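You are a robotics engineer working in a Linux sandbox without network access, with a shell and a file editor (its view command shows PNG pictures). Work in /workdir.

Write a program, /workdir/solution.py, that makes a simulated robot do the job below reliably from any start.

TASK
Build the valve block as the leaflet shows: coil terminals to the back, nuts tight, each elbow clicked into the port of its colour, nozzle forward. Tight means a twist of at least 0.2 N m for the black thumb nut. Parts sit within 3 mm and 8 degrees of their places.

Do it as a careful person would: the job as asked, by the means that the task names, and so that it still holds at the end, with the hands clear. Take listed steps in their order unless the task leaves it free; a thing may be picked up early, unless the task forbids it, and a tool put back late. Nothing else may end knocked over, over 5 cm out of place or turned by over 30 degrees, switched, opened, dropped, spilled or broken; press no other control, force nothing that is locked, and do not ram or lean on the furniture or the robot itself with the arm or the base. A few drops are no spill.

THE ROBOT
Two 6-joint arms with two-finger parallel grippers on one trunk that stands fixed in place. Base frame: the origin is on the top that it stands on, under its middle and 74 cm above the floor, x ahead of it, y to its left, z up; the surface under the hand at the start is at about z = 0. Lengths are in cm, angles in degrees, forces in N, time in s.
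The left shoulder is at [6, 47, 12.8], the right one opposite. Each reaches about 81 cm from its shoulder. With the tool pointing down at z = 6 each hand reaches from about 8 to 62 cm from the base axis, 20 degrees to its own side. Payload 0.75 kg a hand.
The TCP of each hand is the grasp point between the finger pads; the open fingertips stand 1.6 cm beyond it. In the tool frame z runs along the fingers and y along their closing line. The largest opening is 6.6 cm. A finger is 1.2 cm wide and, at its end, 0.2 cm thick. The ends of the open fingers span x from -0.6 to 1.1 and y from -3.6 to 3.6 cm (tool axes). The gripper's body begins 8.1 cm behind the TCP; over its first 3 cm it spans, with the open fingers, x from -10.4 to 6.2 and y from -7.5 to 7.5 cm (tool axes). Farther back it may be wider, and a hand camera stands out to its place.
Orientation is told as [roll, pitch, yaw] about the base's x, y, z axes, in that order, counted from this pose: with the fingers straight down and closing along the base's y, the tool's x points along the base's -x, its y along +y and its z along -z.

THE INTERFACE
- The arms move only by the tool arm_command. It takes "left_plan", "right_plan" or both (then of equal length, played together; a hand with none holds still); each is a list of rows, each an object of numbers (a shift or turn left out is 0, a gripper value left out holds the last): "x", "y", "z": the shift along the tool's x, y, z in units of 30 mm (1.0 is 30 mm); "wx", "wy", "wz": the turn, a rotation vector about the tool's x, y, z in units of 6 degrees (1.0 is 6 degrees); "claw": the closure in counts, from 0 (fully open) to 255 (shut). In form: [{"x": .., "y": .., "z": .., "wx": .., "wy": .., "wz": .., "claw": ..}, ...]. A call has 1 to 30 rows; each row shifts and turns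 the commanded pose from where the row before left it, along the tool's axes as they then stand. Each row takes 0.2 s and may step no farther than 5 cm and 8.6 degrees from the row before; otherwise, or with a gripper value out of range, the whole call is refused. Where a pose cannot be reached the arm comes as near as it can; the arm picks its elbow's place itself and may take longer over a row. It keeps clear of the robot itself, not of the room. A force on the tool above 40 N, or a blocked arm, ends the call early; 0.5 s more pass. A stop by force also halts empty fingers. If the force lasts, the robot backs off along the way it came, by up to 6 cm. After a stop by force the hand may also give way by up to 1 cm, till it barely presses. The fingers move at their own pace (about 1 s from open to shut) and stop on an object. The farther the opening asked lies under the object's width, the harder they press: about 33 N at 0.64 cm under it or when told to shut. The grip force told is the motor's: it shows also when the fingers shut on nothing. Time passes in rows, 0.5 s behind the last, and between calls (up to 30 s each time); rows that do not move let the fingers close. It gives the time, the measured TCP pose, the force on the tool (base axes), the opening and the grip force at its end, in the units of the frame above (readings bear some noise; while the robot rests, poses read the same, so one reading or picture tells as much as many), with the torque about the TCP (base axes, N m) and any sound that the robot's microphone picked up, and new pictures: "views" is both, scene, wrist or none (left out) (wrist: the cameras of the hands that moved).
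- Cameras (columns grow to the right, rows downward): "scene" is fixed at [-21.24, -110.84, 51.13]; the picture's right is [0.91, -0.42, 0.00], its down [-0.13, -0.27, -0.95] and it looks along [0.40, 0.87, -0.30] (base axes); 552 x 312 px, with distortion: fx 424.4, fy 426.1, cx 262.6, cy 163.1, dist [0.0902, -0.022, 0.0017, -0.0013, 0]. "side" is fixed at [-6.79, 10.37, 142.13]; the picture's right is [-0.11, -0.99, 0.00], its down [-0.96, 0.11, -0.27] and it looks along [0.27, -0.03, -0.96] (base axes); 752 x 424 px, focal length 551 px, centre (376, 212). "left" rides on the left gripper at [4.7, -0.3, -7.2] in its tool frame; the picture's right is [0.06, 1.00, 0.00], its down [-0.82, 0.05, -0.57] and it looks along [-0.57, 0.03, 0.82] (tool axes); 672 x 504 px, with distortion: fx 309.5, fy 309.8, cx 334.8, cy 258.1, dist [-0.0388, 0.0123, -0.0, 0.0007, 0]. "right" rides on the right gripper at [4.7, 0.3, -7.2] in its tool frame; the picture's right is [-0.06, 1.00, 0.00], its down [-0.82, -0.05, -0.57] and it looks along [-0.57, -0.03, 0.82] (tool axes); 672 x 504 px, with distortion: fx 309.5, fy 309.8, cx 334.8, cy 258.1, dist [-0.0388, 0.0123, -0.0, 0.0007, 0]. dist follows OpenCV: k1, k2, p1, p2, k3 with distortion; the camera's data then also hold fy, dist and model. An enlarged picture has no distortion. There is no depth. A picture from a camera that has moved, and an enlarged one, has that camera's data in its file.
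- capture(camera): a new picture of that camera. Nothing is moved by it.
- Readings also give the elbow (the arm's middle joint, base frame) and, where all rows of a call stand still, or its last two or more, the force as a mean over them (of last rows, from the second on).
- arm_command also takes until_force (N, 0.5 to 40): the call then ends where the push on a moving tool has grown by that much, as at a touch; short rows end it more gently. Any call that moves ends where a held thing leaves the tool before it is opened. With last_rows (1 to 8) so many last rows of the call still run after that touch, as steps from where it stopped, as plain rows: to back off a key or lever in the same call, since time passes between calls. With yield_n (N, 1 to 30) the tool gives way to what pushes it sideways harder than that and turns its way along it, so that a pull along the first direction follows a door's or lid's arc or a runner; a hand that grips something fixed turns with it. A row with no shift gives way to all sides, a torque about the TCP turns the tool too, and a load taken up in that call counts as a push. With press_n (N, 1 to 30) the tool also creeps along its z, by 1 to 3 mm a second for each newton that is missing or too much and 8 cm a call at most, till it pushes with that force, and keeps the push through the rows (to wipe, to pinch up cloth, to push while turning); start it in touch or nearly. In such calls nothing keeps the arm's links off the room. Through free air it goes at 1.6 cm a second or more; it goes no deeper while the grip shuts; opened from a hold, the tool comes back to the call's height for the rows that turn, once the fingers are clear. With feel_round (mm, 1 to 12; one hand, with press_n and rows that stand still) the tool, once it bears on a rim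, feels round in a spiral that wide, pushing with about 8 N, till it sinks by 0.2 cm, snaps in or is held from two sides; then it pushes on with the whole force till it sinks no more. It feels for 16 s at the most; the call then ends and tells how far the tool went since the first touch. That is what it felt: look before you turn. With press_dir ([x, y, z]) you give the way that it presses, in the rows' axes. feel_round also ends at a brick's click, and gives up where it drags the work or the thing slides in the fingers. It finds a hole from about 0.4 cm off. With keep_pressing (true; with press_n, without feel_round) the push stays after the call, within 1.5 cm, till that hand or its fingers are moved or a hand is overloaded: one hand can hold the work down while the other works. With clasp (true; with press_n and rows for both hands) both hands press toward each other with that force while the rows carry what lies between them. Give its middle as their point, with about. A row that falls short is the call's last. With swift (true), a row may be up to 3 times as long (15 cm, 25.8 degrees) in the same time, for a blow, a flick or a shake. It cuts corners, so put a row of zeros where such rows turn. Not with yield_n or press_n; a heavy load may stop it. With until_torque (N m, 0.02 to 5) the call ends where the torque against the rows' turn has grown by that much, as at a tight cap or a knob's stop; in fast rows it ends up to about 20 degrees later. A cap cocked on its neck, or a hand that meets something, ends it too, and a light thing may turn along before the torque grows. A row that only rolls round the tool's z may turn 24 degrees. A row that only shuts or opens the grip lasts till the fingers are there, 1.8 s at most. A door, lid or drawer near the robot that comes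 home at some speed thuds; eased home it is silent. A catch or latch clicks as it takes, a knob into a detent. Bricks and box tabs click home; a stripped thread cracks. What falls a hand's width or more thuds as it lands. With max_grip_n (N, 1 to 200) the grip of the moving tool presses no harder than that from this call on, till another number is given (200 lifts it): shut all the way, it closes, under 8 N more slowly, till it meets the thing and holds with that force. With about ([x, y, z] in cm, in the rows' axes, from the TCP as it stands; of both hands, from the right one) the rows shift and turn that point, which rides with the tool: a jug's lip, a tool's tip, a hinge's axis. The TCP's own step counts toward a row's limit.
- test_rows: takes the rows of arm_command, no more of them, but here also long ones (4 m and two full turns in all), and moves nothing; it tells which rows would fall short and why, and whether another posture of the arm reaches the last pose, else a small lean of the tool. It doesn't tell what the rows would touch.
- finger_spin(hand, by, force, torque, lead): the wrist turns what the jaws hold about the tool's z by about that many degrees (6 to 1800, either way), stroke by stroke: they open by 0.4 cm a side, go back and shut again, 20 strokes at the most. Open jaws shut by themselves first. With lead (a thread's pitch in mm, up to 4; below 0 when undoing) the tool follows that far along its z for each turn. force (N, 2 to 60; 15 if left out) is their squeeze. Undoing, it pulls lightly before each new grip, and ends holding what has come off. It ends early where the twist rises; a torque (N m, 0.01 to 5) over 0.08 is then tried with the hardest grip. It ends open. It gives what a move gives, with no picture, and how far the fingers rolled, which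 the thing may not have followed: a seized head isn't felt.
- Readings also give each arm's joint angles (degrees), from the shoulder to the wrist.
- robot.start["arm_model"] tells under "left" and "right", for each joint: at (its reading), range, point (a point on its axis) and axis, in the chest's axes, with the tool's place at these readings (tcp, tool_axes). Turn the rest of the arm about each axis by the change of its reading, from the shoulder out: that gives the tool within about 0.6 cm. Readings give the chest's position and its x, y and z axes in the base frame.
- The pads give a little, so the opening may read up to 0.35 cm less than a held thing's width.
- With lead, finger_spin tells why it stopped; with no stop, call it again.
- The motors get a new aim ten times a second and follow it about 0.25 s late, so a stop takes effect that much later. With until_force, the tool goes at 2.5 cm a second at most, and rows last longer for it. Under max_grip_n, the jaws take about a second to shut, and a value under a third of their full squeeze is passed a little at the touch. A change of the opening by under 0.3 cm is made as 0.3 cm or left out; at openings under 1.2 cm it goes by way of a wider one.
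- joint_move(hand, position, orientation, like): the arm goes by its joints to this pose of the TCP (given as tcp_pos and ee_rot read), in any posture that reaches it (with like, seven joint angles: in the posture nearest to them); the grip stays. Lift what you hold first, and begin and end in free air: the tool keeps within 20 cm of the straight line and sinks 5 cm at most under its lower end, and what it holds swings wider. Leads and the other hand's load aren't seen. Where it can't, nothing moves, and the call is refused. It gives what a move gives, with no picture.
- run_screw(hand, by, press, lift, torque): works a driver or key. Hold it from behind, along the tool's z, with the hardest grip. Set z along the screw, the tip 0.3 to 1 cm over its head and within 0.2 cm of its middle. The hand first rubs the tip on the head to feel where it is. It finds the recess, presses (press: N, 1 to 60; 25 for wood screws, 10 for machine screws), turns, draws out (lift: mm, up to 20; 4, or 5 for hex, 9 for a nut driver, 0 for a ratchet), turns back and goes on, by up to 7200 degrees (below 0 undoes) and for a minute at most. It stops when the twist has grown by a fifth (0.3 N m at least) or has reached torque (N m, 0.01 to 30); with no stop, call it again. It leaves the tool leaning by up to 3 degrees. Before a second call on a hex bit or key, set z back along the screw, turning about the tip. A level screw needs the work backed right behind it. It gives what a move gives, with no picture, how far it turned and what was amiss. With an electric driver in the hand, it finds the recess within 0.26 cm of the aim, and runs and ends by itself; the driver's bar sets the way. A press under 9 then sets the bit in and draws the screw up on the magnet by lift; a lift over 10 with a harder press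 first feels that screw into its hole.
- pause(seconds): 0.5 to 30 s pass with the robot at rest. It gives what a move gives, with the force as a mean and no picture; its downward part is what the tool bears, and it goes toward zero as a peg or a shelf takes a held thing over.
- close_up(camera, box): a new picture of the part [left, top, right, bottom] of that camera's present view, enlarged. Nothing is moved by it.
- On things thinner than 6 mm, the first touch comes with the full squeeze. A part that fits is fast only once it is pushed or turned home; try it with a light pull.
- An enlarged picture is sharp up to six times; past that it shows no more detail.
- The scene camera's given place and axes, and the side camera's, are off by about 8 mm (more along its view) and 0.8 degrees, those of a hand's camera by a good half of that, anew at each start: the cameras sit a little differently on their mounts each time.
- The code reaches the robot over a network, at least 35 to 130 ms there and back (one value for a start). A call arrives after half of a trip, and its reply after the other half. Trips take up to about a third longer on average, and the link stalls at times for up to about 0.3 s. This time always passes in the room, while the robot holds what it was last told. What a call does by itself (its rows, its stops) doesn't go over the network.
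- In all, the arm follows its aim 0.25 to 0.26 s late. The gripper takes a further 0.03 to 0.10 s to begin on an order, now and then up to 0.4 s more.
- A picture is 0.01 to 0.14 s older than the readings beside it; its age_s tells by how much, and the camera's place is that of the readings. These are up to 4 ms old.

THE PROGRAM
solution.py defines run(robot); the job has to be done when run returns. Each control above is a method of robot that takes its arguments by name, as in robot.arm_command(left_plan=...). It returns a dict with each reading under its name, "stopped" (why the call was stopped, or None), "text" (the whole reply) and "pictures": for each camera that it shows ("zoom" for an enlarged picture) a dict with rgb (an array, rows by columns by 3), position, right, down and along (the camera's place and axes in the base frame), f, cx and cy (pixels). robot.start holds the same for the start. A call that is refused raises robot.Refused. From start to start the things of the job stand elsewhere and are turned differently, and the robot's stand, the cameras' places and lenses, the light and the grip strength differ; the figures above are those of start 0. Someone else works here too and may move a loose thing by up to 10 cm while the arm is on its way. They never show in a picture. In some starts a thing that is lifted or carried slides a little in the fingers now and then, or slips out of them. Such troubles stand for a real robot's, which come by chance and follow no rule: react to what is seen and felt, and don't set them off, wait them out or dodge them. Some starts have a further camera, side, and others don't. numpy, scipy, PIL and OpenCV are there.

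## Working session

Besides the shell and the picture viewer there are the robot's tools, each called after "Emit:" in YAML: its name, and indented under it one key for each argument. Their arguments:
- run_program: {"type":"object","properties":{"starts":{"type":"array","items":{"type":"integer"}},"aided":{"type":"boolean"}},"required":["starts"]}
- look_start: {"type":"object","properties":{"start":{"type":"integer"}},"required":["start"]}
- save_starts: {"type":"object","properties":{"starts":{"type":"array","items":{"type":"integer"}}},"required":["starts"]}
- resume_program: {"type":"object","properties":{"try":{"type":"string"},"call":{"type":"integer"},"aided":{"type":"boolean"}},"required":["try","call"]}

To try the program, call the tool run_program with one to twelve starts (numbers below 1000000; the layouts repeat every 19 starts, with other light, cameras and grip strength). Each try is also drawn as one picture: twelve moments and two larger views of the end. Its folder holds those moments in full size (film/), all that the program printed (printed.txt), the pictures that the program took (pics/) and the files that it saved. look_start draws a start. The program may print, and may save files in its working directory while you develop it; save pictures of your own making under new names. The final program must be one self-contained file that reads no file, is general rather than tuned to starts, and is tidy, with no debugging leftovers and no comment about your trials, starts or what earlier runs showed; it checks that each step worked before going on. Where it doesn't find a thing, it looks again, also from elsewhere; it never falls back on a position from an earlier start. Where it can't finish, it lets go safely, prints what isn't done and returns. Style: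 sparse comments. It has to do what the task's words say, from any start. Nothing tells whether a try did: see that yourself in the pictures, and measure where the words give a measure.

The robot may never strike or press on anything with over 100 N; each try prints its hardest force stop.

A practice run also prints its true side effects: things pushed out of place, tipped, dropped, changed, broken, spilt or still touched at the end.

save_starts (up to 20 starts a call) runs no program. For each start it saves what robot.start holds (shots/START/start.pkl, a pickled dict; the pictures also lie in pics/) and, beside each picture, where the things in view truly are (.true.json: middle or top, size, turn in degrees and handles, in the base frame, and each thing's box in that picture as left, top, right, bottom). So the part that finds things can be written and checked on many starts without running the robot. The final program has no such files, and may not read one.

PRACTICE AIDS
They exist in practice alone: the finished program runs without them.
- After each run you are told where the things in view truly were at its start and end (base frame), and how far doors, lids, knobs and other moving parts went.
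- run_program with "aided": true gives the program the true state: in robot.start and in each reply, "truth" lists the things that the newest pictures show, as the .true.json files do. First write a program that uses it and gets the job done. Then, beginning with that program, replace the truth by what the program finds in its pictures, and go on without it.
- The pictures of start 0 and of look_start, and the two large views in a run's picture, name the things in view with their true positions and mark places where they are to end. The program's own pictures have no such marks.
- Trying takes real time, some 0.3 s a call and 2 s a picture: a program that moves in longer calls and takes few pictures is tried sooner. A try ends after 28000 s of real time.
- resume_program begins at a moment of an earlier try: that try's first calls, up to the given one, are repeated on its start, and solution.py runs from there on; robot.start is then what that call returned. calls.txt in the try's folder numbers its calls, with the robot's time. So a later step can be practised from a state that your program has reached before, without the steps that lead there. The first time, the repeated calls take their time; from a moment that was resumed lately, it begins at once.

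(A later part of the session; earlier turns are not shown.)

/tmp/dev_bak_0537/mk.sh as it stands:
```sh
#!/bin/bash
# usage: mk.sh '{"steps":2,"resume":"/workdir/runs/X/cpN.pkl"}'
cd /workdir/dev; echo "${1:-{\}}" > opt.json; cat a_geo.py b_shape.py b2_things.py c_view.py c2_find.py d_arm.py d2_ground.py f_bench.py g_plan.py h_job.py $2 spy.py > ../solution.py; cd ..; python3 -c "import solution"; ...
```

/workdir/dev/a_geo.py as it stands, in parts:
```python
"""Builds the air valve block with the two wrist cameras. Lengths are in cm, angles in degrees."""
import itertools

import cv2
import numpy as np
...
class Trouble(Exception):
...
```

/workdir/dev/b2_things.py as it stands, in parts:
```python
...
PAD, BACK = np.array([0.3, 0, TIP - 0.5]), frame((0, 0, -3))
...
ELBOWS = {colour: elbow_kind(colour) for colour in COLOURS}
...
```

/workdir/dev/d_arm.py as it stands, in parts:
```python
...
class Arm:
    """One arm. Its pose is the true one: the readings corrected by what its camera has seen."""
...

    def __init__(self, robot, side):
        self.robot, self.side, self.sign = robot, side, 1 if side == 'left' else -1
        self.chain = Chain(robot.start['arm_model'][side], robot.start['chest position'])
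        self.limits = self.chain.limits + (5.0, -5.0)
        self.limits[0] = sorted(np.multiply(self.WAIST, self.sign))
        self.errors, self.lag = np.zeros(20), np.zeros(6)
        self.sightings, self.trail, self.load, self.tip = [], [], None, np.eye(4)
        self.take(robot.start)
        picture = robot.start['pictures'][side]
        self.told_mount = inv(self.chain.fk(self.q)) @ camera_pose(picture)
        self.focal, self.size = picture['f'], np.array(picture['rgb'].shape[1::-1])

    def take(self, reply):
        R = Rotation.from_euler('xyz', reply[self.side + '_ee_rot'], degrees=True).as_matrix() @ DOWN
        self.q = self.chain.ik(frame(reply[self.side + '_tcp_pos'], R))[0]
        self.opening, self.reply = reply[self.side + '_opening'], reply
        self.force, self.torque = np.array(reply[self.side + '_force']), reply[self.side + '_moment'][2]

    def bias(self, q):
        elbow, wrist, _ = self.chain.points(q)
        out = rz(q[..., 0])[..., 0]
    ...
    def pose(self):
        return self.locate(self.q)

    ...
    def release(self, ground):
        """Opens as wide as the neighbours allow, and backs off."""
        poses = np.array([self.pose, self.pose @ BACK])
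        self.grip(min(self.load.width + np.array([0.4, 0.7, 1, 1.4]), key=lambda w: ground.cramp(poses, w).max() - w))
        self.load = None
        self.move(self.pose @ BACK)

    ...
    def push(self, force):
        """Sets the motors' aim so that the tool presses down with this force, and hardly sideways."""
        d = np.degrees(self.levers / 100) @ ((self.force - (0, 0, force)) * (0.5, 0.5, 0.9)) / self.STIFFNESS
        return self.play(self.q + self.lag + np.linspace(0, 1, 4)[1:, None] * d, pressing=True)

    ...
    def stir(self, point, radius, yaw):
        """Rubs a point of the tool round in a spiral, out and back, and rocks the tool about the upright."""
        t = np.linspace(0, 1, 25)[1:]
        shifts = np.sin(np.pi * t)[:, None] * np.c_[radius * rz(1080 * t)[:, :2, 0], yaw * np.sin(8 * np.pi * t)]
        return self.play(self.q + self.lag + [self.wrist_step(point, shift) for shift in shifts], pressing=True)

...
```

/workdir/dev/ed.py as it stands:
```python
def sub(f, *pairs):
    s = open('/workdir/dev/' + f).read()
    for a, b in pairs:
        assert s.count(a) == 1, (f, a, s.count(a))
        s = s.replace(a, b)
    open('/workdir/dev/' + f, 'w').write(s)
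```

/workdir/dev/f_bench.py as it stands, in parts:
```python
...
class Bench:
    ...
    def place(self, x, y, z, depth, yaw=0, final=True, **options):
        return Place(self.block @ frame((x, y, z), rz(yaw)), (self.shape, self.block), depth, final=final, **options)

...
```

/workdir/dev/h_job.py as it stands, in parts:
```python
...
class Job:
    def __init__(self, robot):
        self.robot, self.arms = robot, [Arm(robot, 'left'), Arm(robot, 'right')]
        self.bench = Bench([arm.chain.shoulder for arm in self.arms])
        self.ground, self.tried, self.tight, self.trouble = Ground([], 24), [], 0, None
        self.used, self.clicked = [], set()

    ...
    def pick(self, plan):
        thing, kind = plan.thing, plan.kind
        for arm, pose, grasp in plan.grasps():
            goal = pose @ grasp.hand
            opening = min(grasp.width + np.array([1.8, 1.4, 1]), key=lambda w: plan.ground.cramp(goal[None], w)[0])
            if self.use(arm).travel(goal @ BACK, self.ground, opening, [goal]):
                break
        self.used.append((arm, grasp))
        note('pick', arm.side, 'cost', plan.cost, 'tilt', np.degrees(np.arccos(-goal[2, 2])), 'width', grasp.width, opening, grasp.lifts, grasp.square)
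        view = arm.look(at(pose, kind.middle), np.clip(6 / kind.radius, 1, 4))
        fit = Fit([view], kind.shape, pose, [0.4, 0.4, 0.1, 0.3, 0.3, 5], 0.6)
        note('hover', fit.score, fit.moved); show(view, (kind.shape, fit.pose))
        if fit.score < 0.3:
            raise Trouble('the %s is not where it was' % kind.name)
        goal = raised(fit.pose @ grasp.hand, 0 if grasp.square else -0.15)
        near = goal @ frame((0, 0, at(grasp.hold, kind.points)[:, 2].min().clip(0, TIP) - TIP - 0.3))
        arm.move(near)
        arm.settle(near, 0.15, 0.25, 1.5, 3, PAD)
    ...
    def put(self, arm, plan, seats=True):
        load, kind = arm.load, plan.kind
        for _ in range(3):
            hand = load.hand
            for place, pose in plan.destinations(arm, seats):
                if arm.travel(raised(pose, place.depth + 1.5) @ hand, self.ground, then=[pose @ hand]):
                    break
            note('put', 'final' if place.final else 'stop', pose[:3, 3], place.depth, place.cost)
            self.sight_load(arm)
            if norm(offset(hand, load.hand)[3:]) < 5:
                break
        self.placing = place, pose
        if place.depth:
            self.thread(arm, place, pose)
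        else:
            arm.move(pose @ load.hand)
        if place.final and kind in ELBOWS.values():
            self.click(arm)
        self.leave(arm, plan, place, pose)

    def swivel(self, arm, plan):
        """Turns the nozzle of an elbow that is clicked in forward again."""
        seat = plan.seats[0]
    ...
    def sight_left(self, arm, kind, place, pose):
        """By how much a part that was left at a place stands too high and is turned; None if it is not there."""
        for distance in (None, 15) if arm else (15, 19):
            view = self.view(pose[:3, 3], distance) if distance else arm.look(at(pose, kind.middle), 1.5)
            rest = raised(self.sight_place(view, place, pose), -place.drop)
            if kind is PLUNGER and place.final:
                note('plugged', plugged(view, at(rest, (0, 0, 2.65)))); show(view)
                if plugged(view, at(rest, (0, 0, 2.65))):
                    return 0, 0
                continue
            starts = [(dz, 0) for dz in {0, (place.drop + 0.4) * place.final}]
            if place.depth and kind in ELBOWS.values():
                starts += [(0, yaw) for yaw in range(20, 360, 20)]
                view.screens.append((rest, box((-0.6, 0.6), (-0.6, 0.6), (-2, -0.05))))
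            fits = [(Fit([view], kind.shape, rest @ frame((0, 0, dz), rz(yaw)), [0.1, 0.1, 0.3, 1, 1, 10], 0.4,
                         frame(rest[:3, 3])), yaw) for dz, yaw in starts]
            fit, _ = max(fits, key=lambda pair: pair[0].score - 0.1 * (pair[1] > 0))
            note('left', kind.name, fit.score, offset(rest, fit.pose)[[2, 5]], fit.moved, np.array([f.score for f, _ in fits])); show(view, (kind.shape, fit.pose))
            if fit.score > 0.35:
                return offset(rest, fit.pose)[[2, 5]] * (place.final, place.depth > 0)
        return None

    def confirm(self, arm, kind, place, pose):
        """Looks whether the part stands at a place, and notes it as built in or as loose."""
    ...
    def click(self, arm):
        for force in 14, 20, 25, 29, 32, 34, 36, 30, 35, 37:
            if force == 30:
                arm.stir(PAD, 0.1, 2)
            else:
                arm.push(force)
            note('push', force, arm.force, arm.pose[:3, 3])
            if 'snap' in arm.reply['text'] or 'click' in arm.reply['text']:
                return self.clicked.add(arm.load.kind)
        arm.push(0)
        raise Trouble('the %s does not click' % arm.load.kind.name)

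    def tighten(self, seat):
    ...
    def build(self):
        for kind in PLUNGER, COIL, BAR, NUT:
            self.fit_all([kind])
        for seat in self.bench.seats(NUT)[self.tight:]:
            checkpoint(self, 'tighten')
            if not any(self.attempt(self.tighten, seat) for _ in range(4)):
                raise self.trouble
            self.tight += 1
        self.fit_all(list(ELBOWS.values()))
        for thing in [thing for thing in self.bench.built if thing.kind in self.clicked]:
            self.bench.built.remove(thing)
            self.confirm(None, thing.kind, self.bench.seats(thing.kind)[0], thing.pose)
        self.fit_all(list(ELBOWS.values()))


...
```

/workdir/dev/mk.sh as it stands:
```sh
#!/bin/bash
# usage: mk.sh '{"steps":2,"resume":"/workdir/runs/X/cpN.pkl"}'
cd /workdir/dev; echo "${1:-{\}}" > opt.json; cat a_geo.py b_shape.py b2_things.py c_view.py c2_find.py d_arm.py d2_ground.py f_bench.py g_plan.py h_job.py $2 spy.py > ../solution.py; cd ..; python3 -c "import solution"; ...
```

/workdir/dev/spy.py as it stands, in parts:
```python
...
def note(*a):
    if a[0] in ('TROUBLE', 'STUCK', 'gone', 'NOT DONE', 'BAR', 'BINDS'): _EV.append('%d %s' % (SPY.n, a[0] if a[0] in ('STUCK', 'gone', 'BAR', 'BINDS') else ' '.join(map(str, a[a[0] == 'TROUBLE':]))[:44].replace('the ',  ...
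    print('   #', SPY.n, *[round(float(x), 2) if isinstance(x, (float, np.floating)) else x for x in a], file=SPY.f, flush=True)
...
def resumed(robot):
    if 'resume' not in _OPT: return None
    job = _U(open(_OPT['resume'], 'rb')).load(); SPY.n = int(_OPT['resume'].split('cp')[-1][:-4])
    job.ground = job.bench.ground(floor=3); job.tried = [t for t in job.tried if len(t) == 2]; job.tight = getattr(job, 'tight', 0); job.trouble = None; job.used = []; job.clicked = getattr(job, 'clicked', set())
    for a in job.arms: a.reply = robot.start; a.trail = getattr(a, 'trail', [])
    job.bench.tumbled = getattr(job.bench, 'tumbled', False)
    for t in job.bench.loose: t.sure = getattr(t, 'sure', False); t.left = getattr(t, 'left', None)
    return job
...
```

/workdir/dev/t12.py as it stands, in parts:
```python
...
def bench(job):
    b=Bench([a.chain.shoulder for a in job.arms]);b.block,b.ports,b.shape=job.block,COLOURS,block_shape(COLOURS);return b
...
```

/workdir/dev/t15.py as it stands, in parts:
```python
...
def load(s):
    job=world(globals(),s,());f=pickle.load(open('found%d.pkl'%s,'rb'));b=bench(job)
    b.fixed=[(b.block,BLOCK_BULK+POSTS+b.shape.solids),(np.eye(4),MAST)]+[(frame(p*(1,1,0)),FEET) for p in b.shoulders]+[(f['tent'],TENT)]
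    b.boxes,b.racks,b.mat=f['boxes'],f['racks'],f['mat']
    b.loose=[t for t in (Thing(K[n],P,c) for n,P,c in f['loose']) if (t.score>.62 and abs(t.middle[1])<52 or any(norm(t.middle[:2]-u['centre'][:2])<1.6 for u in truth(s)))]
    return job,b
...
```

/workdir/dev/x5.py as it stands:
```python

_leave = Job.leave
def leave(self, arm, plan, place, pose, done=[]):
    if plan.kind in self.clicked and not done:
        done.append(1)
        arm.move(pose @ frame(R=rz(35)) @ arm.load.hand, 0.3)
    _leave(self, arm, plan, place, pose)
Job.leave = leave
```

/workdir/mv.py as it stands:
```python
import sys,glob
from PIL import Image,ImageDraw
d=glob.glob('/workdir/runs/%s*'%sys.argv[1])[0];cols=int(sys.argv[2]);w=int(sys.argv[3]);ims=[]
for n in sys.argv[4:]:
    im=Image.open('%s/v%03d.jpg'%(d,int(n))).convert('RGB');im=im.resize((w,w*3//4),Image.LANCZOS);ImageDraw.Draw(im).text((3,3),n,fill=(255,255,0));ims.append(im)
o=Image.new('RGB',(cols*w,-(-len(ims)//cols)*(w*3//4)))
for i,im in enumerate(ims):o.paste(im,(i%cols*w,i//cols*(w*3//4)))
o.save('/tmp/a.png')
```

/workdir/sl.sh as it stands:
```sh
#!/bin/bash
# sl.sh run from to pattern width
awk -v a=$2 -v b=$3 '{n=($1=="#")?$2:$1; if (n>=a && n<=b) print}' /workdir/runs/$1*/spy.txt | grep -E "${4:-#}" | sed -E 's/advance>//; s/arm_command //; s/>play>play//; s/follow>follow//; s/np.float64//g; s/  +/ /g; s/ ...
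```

View /tmp/a.png

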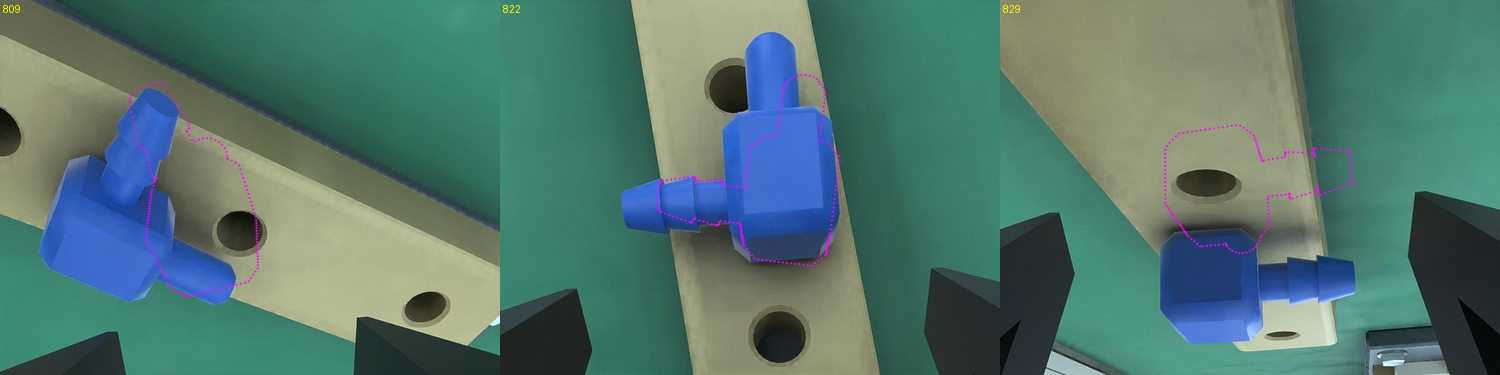

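```bash
cd /workdir; for d in runs/03[0-8]*; do f=$d/spy.txt; [ -f $f ] || continue; awk -v d=${d#runs/} '/checkpoint/{k=$5; n0=$2} /gripped/{g=$2} /left the tool|slipped out/{s=$0; sub(/.*>fit_all>/,"",s); gsub(/>follow|>play|arm_command|attempt>|advance>/,"",s); n=($1=="#")?$2:$1; if (n!=last) print d, k, "grip@" g, "at", n, substr(s,1,130); last=n}' $f; done; echo; for d in runs/03[0-8]*; do [ -f $d/spy.txt ] && echo -n "$(grep -c gripped $d/spy.txt) "; done; echo; grep -h "slid?" runs/03[6-8]*/spy.txt | awk '$5>$4+0.1' | wc -l
```

```text
032_start1 nut grip@411 at 462 462 783.0 put>tighten>roll  {'left_plan': 29, 'until_torque': 0.1, 'max_grip_n': 10} [32.01, 9.8, 9.69] [0.6, 1.3, -29.9] [0.4, -1
033_start0 coil grip@205 at 206 206 294.0 pick>move  {'left_plan': 4} [38.48, 38.37, 6.19] [0.8, -8.6, 75.3] [-1.0, 0.0, -2.2] 0.0 stopped in row 4 (left hand): t
034_start7  grip@168 at 169 169 218.6 pick>move  {'left_plan': 4} [42.52, -1.4, 6.19] [0.8, -22.7, -65.2] [3.0, -3.5, 0.6] 0.0 stopped in row 4 (left hand): t
036_start6 bar grip@418 at 422 422 600.5 put>travel  {'left_plan': 21} [17.84, 31.06, 9.57] [11.1, 40.2, 65.9] [0.5, -0.1, 2.2] 0.0 stopped in row 17 (left hand)
037_start18 plunger grip@148 at 164 164 223.1 put>release>move  {'left_plan': 5} [22.36, 1.29, 9.34] [0.8, 3.1, -15.9] [-0.2, -1.1, -3.0] 1.34 stopped in row 3 (left 
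038_start0 plunger grip@153 at 154    # 154 TROUBLE the plunger slipped out of the fingers
038_start15 plunger grip@128 at 147 put>release>move  {'left_plan': 4} [27.36, 8.06, 9.84] [-1.0, 3.0, -13.7] [0.0, -0.4, -2.3] 1.35 stopped in row 3 (left hand): the
038_start16 plunger grip@126 at 144 put>release>move  {'left_plan': 5} [37.37, 7.52, 9.13] [-1.8, -6.4, -13.5] [0.3, 0.3, -3.2] 1.36 stopped in row 3 (left hand): the
038_start16 coil grip@264 at 268 put>travel  {'left_plan': 29} [27.62, 40.85, 12.57] [-1.8, -0.7, -95.2] [0.6, 1.4, -2.7] 0.0 stopped in row 5 (left hand): the hel
038_start16 coil grip@286 at 290 put>travel  {'left_plan': 17} [46.67, 33.68, 8.73] [-0.8, -7.4, -16.5] [0.0, 0.8, -2.9] 0.0 stopped in row 4 (left hand): the held
038_start3 tighten grip@401 at 486 486 727.6 build><genexpr>>tighten>screw>roll  {'left_plan': 29, 'until_torque': 0.26} [40.59, -0.22, 8.43] [3.6, 2.5, 178.0] [-2.8
038_start3 tighten grip@401 at 537 537 831.1 build><genexpr>>tighten>screw>roll  {'left_plan': 29, 'until_torque': 0.23500000000000001} [40.78, -0.7, 9.68] [-6.3, 0.

1 14 1 24 26 26 6 4 8 12 7 9 27 7 7 9 26 37 23 11 27 24 26 13 27 25 24 24 9 25 24 22 21 
4
```

```bash
cd /workdir/dev; ./mk.sh '{"resume":"/workdir/runs/038_start3/cp658.pkl","steps":4}' x5.py
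```

```text
(no output)
```

Emit:
resume_program:
  try: "038_start3"
  call: 658

```text
start 3: the program ran to its end; ended at 1238 s after 110 calls; force stops 0; side effects: none; picture: runs/042_start3/film.png
truly, at the start (base frame, cm): valve plunger middle [42.4, 28.8, 1.4], turned -81.0 degrees; valve coil middle [49.4, 19.6, 1.4], turned -127.0 degrees; valve plunger middle [53.3, 41.0, 1.4], turned -23.0 degrees; valve coil middle [38.6, 34.8, 1.4], turned -4.0 degrees; valve plunger middle [31.3, 29.0, 1.4], turned 172.0 degrees; valve coil middle [38.1, 27.2, 1.4], turned 130.0 degrees; valve plunger middle [17.5, 18.5, 1.4], turned -102.0 degrees; valve coil middle [27.9, 36.9, 1.4], turned -19.0 degrees; clamp bar middle [27.4, 13.6, 0.5], turned -108.0 degrees; red hose elbow middle [43.6, -34.1, 0.8], turned 86.0 degrees; yellow hose elbow middle [30.8, -19.8, 0.8], turned 28.0 degrees; green hose elbow middle [53.1, -20.9, 0.8], turned -142.0 degrees; blue hose elbow middle [39.2, -11.6, 0.8], turned -59.0 degrees; black thumb nut middle [23.6, -2.1, 0.8], turned -142.0 degrees; black thumb nut middle [38.6, -19.1, 0.8], turned -71.0 degrees; air manifold middle [41.4, 10.0, 4.6], turned -90.0 degrees
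truly, at the end (base frame, cm): valve coil middle [42.2, 8.0, 4.4], turned -92.0 degrees; valve coil middle [42.2, 16.0, 4.4], turned -90.0 degrees; valve coil middle [42.2, 4.0, 4.4], turned -91.0 degrees; valve coil middle [42.2, 12.0, 4.4], turned -91.0 degrees; clamp bar middle [41.9, 9.9, 6.2], turned -90.0 degrees; red hose elbow middle [37.8, 16.0, 3.3], turned -90.0 degrees; yellow hose elbow middle [37.8, 12.0, 3.3], turned -89.0 degrees; green hose elbow middle [46.7, -10.9, 2.2], turned -89.0 degrees; blue hose elbow middle [39.2, -11.6, 0.8], turned -59.0 degrees; black thumb nut middle [41.9, 19.6, 7.4], turned 92.0 degrees; black thumb nut middle [41.9, 0.4, 7.5], turned -49.0 degrees; air manifold middle [41.4, 10.0, 4.6], turned -90.0 degrees; hex bolt middle [61.5, -41.7, 0.9], turned -89.0 degrees; leaflet middle [66.1, 12.6, 13.3], turned -89.0 degrees; hex bolt middle [66.0, -41.6, 0.9], turned -89.0 degrees; hex bolt middle [68.2, -41.4, 0.9], turned -86.0 degrees
halted at 768 enough
768 calls; 1 events: 754 STUCK
```

```bash
cd /workdir; ./sl.sh 042_start3 680 730 '#|swivel' 200
```

```text
 # 680 push 20 [ 1.5 -1.2 18.1] [38.4 12.03 4.95]
 # 681 push 25 [ 1.1 -0.7 21.8] [38.39 12.04 4.85]
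 # 685 released 2.99 [ 0.4 0.7 -3. ]
 # 686 target 0.68 123 [ 0. 0.02 0.01 -0.16 -0.2 -0.09 -0. ]
 # 686 left yellow elbow 0.55 [ 0.03 22.27] [ 0.1 0.06 0.03 -0.26 -0.09 2.27 0.05] [0.36 0.26 0.55 0.47 0.38 0.18 0.43 0.47 0.47 0.3 0.3 0.4 0.42 0.28 0.28 0.35 0.31 0.3 0.24]
 # 686 === checkpoint yellow elbow
 # 688 pick left cost 3.08 tilt 20.0 width 1.6 3.0 True True
 # 689 hover 0.37 [-0.17 -0.11 0.1 -0.2 -0.03 8.74 -0.05]
 # 695 gripped [ 0.06 -0.19 -0.02 0.12 0.52 -0.1 ] 1.48 1.6 [ 1.8 -4.2 2.4]
696 1104.8 build>fit_all>attempt>swivel>move> {'left_plan': 25} [38.33, 11.86, 5.14] [2.0, -19.7, -3.7] [1.0, -3.6, 0.6] 1.48 
697 1106.0 build>fit_all>attempt>swivel>leave>leave>push {'left_plan': 3} [38.33, 11.86, 5.14] [1.9, -19.7, -3.6] [-0.7, 0.1, -0.2] 1.48 
698 1107.0 build>fit_all>attempt>swivel>leave>leave>release>grip {'left_plan': 1} [38.5, 11.62, 5.22] [1.1, -20.2, -3.7] [2.0, -3.4, -1.1] 2.58 heard: snap
699 1108.6 build>fit_all>attempt>swivel>leave>leave>release>move> {'left_plan': 5} [37.56, 11.76, 7.91] [2.0, -19.8, -3.6] [-0.2, -0.2, -2.8] 2.58 
 # 699 released 2.58 [-0.2 -0.2 -2.8]
700 None build>fit_all>attempt>swivel>leave>leave>confirm>sight_left>look>look close_up {'camera': 'left'} 
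 # 700 target 0.78 153 [ 0.02 -0. -0.01 -0.01 -0.13 0.21 0. ]
 # 700 left yellow elbow 0.4 [ 0.47 -4.39] [-0.16 -0.16 0.07 -0.51 -1.93 -4.39 -0.06] [0.36 0.4 0.22 0.2 0.16 0.22 0.2 0.17 0.27 0.28 0.3 0.3 0.31 0.25 0.22 0.23 0.14 0.15 0.26]
 # 700 === checkpoint green elbow
 # 706 inspect green elbow [ 53.39 -20.81 0.8 ] 0.92/0.85/0.0 0.84/0.32/0.0 0.68/0.81/0.0 0.65/0.26/0.0 0.63/0.23/0.0 [ 0. 0.08 0.02 0.1 0.08 0.67 -0.01]
 # 708 pick right cost 23.43 tilt 0.12 width 3.2 4.2 True True
 # 709 hover 0.82 [-0.08 -0.02 0.01 -0.01 0.08 0.11 -0. ]
 # 714 gripped [0. 0.01 0.02 0.05 0.22 0.08] 3.1 3.2 [3.9 2.8 7. ]
 # 716 in hand 0.71 [ 0.02 0. -0.06 -0.55 0.14 0.1 -0. ]
 # 718 put stop [ 38.18 -26.82 0.8 ] 0.0 4
 # 719 in hand 0.72 [ 0.01 0. -0.01 -0.27 -0.29 0.01 -0. ]
 # 722 released 4.58 [ 0. -0.5 -3.3]
 # 723 left green elbow 0.73 [-0.03 0.41] [-0.04 0.01 0. 0.28 0.33 -0.18 -0. ] [0.73]
 # 723 === checkpoint green elbow
 # 725 pick right cost 18.11 tilt 40.0 width 3.2 5.0 True True
 # 726 hover 0.83 [-0.03 0.05 0.01 0.12 -0.15 -0.02 -0.01]
 # 730 gripped [-0.07 -0.01 -0.06 -0.21 -0.31 0.15] 3.1 3.2 [ 5. 2.6 -0.4]
```

```bash
cd /workdir; ./sl.sh 042_start3 676 700 'heard' 200;  ./sl.sh 042_start3 730 770 '#|heard|stopped' 420;python3 mv.py 042_start3 4 420 686 689 700 $(ls runs/042_start3/ | grep -E '^v7[3-6]' | tr -dc '0-9\n' | head -9)
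```

```text
681 1076.2 build>fit_all>attempt>put>click>push {'left_plan': 3} [38.41, 11.8, 5.11] [1.8, -39.8, -4.0] [1.1, -0.7, 21.8] 1.48 heard: snap
682 1082.4 build>fit_all>attempt>put>leave>move> {'left_plan': 28} [38.43, 11.65, 5.17] [2.1, -40.6, 30.7] [-1.3, 3.2, 5.0] 1.48 heard: pop
698 1107.0 build>fit_all>attempt>swivel>leave>leave>release>grip {'left_plan': 1} [38.5, 11.62, 5.22] [1.1, -20.2, -3.7] [2.0, -3.4, -1.1] 2.58 heard: snap
 # 730 gripped [-0.07 -0.01 -0.06 -0.21 -0.31 0.15] 3.1 3.2 [ 5. 2.6 -0.4]
 # 732 in hand 0.58 [-0.06 -0.01 0.03 0.15 1.67 0.27 0.01]
 # 735 put stop [ 47.65 -10.67 1.88] 1.3 2
 # 736 in hand 0.62 [ 0.24 0.01 0.21 0.02 -2.6 -0.56 0.01]
 # 737 target 0.93 115 [ 0.12 -0.19 0.11 0.04 -0.07 -0.07 -0. ]
 # 754 STUCK 0: 2.2 1.3 -0.02 1.5 F0; 0: 2.1 1.4 -0.24 1.3 F6; 1: 2.1 1.8 -0.11 1.3 F6; 2: 1.2 1.9 -0.13 1.3 F8; 3: 0.8 2.6 -0.00 1.2 F8; 4: -0.1 2.5 0.08 1.1 F9; 5: -0.8 2.6 0.16 1.4 F9; 6: -0.9 2.3 -0.09 1.3 F10;
 # 757 in hand 0.56 [-0.04 -0.01 0.09 0.33 0.26 0.1 0.01]
 # 758 target 0.93 113 [ 0.09 -0.21 0.12 0.01 -0.09 -0.08 -0. ]
 # 764 INSERTED 0: -0.8 0.1 0.03 -0.6 F1; 0: -0.5 -0.8 -0.11 -6.5 F-0; 0: 0.2 0.8 0.05 -13.1 F7; -0.01
 # 767 released 4.58 [ 5.3 3.2 -3.7]
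 # 768 target 0.77 197 [ 0.11 -0.2 0.11 0.08 0.01 -0.05 -0. ]
 # 768 left green elbow 0.54 [-0.02 -0.03] [ 0.01 0.02 -0.02 -0.13 -0.26 -0.03 0.01] [0.54 0.52 0.23 0.49 0.58 0.59 0.21 0.21 0.23 0.29 0.28 0.37 0.5 0.55 0.55 0.27 0.4 0.55]
 # 768 === checkpoint green elbow
```

View /tmp/a.png

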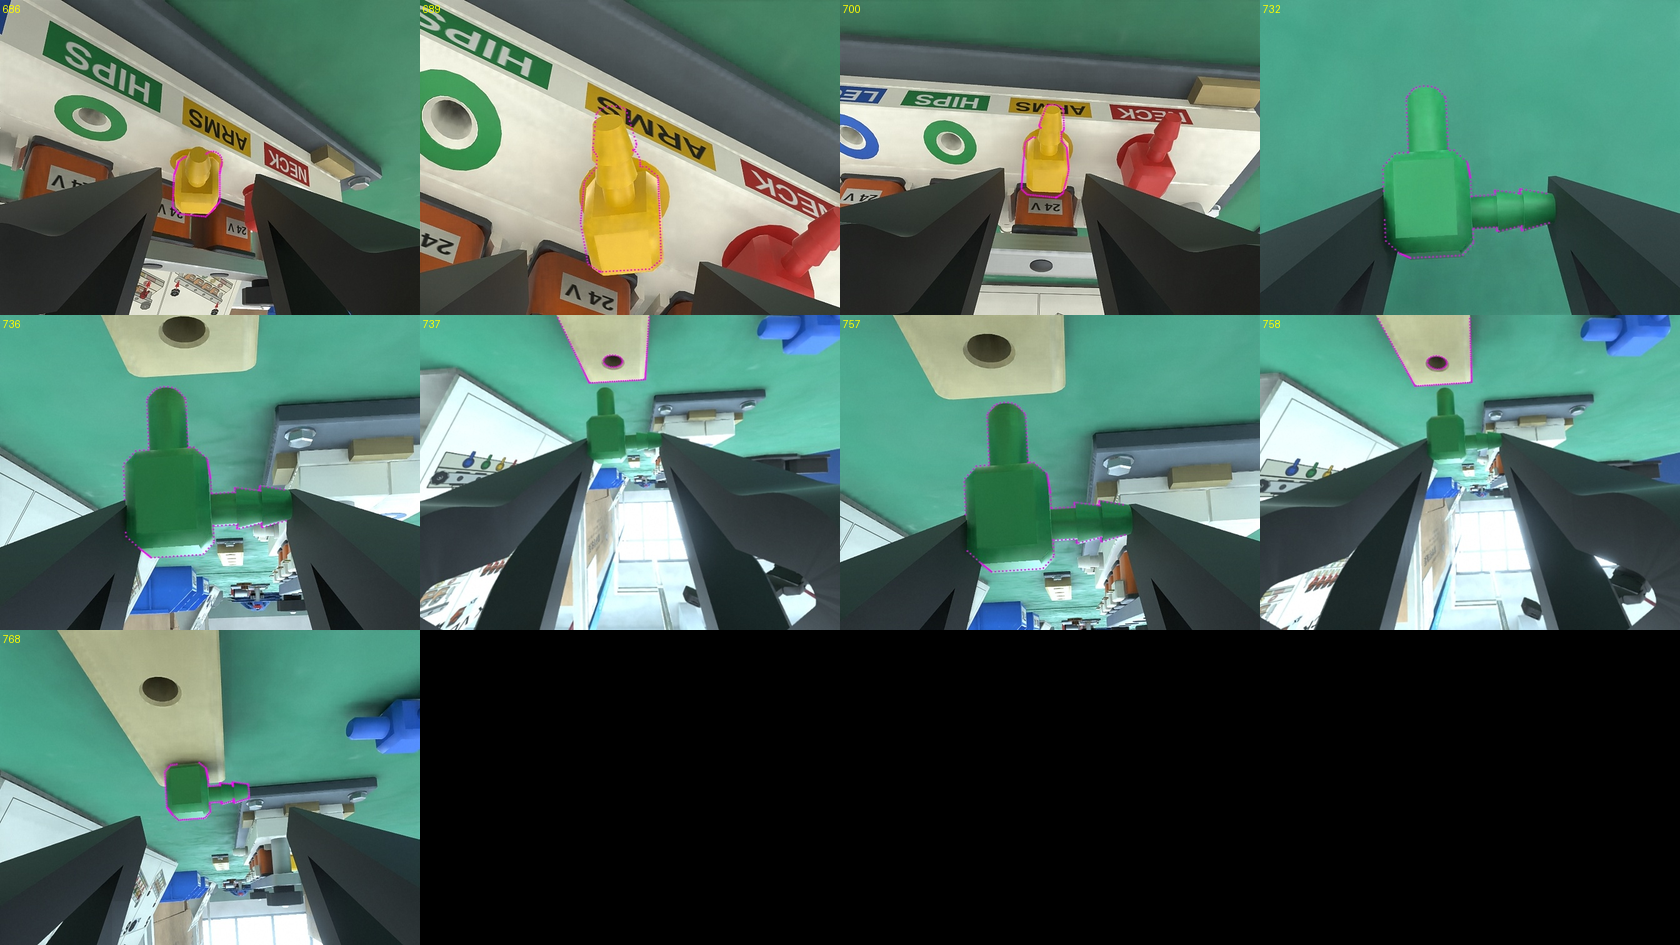

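```bash
cd /workdir/dev; cat > /tmp/e.py <<'EOF'
from ed import sub
sub('a_geo.py',("import itertools\n","import itertools\nimport re\n"))
sub('d_arm.py',
("def __init__(self, robot, side):","def __init__(self, robot, side, clicked):"),
("""        self.take(robot.start)
""","""        self.clicked, self.part = clicked, None
        self.take(robot.start)
"""),
("""reply[self.side + '_moment'][2]
""","""reply[self.side + '_moment'][2]
        for sound in re.findall(r'\\b(snap|click|pop)\\b', reply['text']) if self.part in ELBOWS.values() else ():
            (self.clicked.discard if sound == 'pop' else self.clicked.add)(self.part)
"""))
sub('h_job.py',
("self.robot, self.arms = robot, [Arm(robot, 'left'), Arm(robot, 'right')]","self.robot, self.clicked = robot, set()\n        self.arms = [Arm(robot, side, self.clicked) for side in ('left', 'right')]"),
("self.used, self.clicked = [], set()","self.used = []"),
("""        self.used.append((arm, grasp))
""","""        self.used.append((arm, grasp))
        arm.part = kind
"""),
("""        if place.final and kind in ELBOWS.values():
            self.click(arm)
        self.leave""","""        self.leave"""),
("""        if place.depth:
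            arm.push(2)
        arm.release(plan.ground)
        note('released', arm.opening, arm.force)
        if 'pop' in arm.reply['text']:
            self.clicked.discard(plan.kind)
        self.placing = None
        if not self.confirm(arm, plan.kind, place, pose):
            raise Trouble('the %s is not where it was put' % plan.kind.name)
""","""        kind = plan.kind
        if place.final and kind in ELBOWS.values():
            self.click(arm)
        if place.depth:
            arm.push(2)
        arm.release(plan.ground)
        note('released', arm.opening, arm.force)
        self.placing = None
        if not self.confirm(None if kind in self.clicked else arm, kind, place, pose):
            raise Trouble('the %s is not where it was put' % kind.name)
"""),
("starts += [(0, yaw) for yaw in range(20, 360, 20)]","starts += [(0, yaw) for yaw in range(20, 360, 20) if distance]"),
("""        for force in 14, 20, 25, 29, 32, 34, 36, 30, 35, 37:
            if force == 30:
                arm.stir(PAD, 0.1, 2)
            else:
                arm.push(force)
            note('push', force, arm.force, arm.pose[:3, 3])
            if 'snap' in arm.reply['text'] or 'click' in arm.reply['text']:
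                return self.clicked.add(arm.load.kind)
        arm.push(0)
        raise Trouble('the %s does not click' % arm.load.kind.name)
""","""        forces = [14, 20, 25, 29, 32, 34, 36, None, 35, 37]
        while arm.part not in self.clicked:
            if not forces:
                arm.push(0)
                raise Trouble('the %s does not click' % arm.part.name)
            force = forces.pop(0)
            if force:
                arm.push(force)
            else:
                arm.stir(PAD, 0.1, 2)
            note('push', force, arm.force, arm.pose[:3, 3])
"""),
("""        for thing in [thing for thing in self.bench.built if thing.kind in self.clicked]:
""","""        for thing in [thing for thing in self.bench.built[:-1] if thing.kind in self.clicked]:
"""))
sub('spy.py',("a.trail = getattr(a, 'trail', [])","a.trail = getattr(a, 'trail', []); a.clicked = job.clicked; a.part = None"))
EOF
PYTHONPATH=. python3 /tmp/e.py; ./mk.sh '{}'; grep -oh "heard: .*" ../runs/03[5-8]*/spy.txt | sort | uniq -c | sort -rn | head; grep -h "heard" ../runs/038_start5/spy.txt | head -2 | cut -c1-200
```

```text
     57 heard: snap
      1 heard: pop
616 914.2 build>fit_all>attempt>advance>put>click>push>play>play arm_command {'left_plan': 3} [22.83, 9.7, 5.23] [-3.8, -5.1, 4.5] [1.6, -6.3, 27.1] 1.5 heard: snap
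676 1002.9 build>fit_all>attempt>advance>put>click>push>play>play arm_command {'right_plan': 3} [23.87, 6.85, 5.43] [-0.5, -7.5, 2.6] [1.0, 0.1, 27.6] 1.5 heard: snap
```

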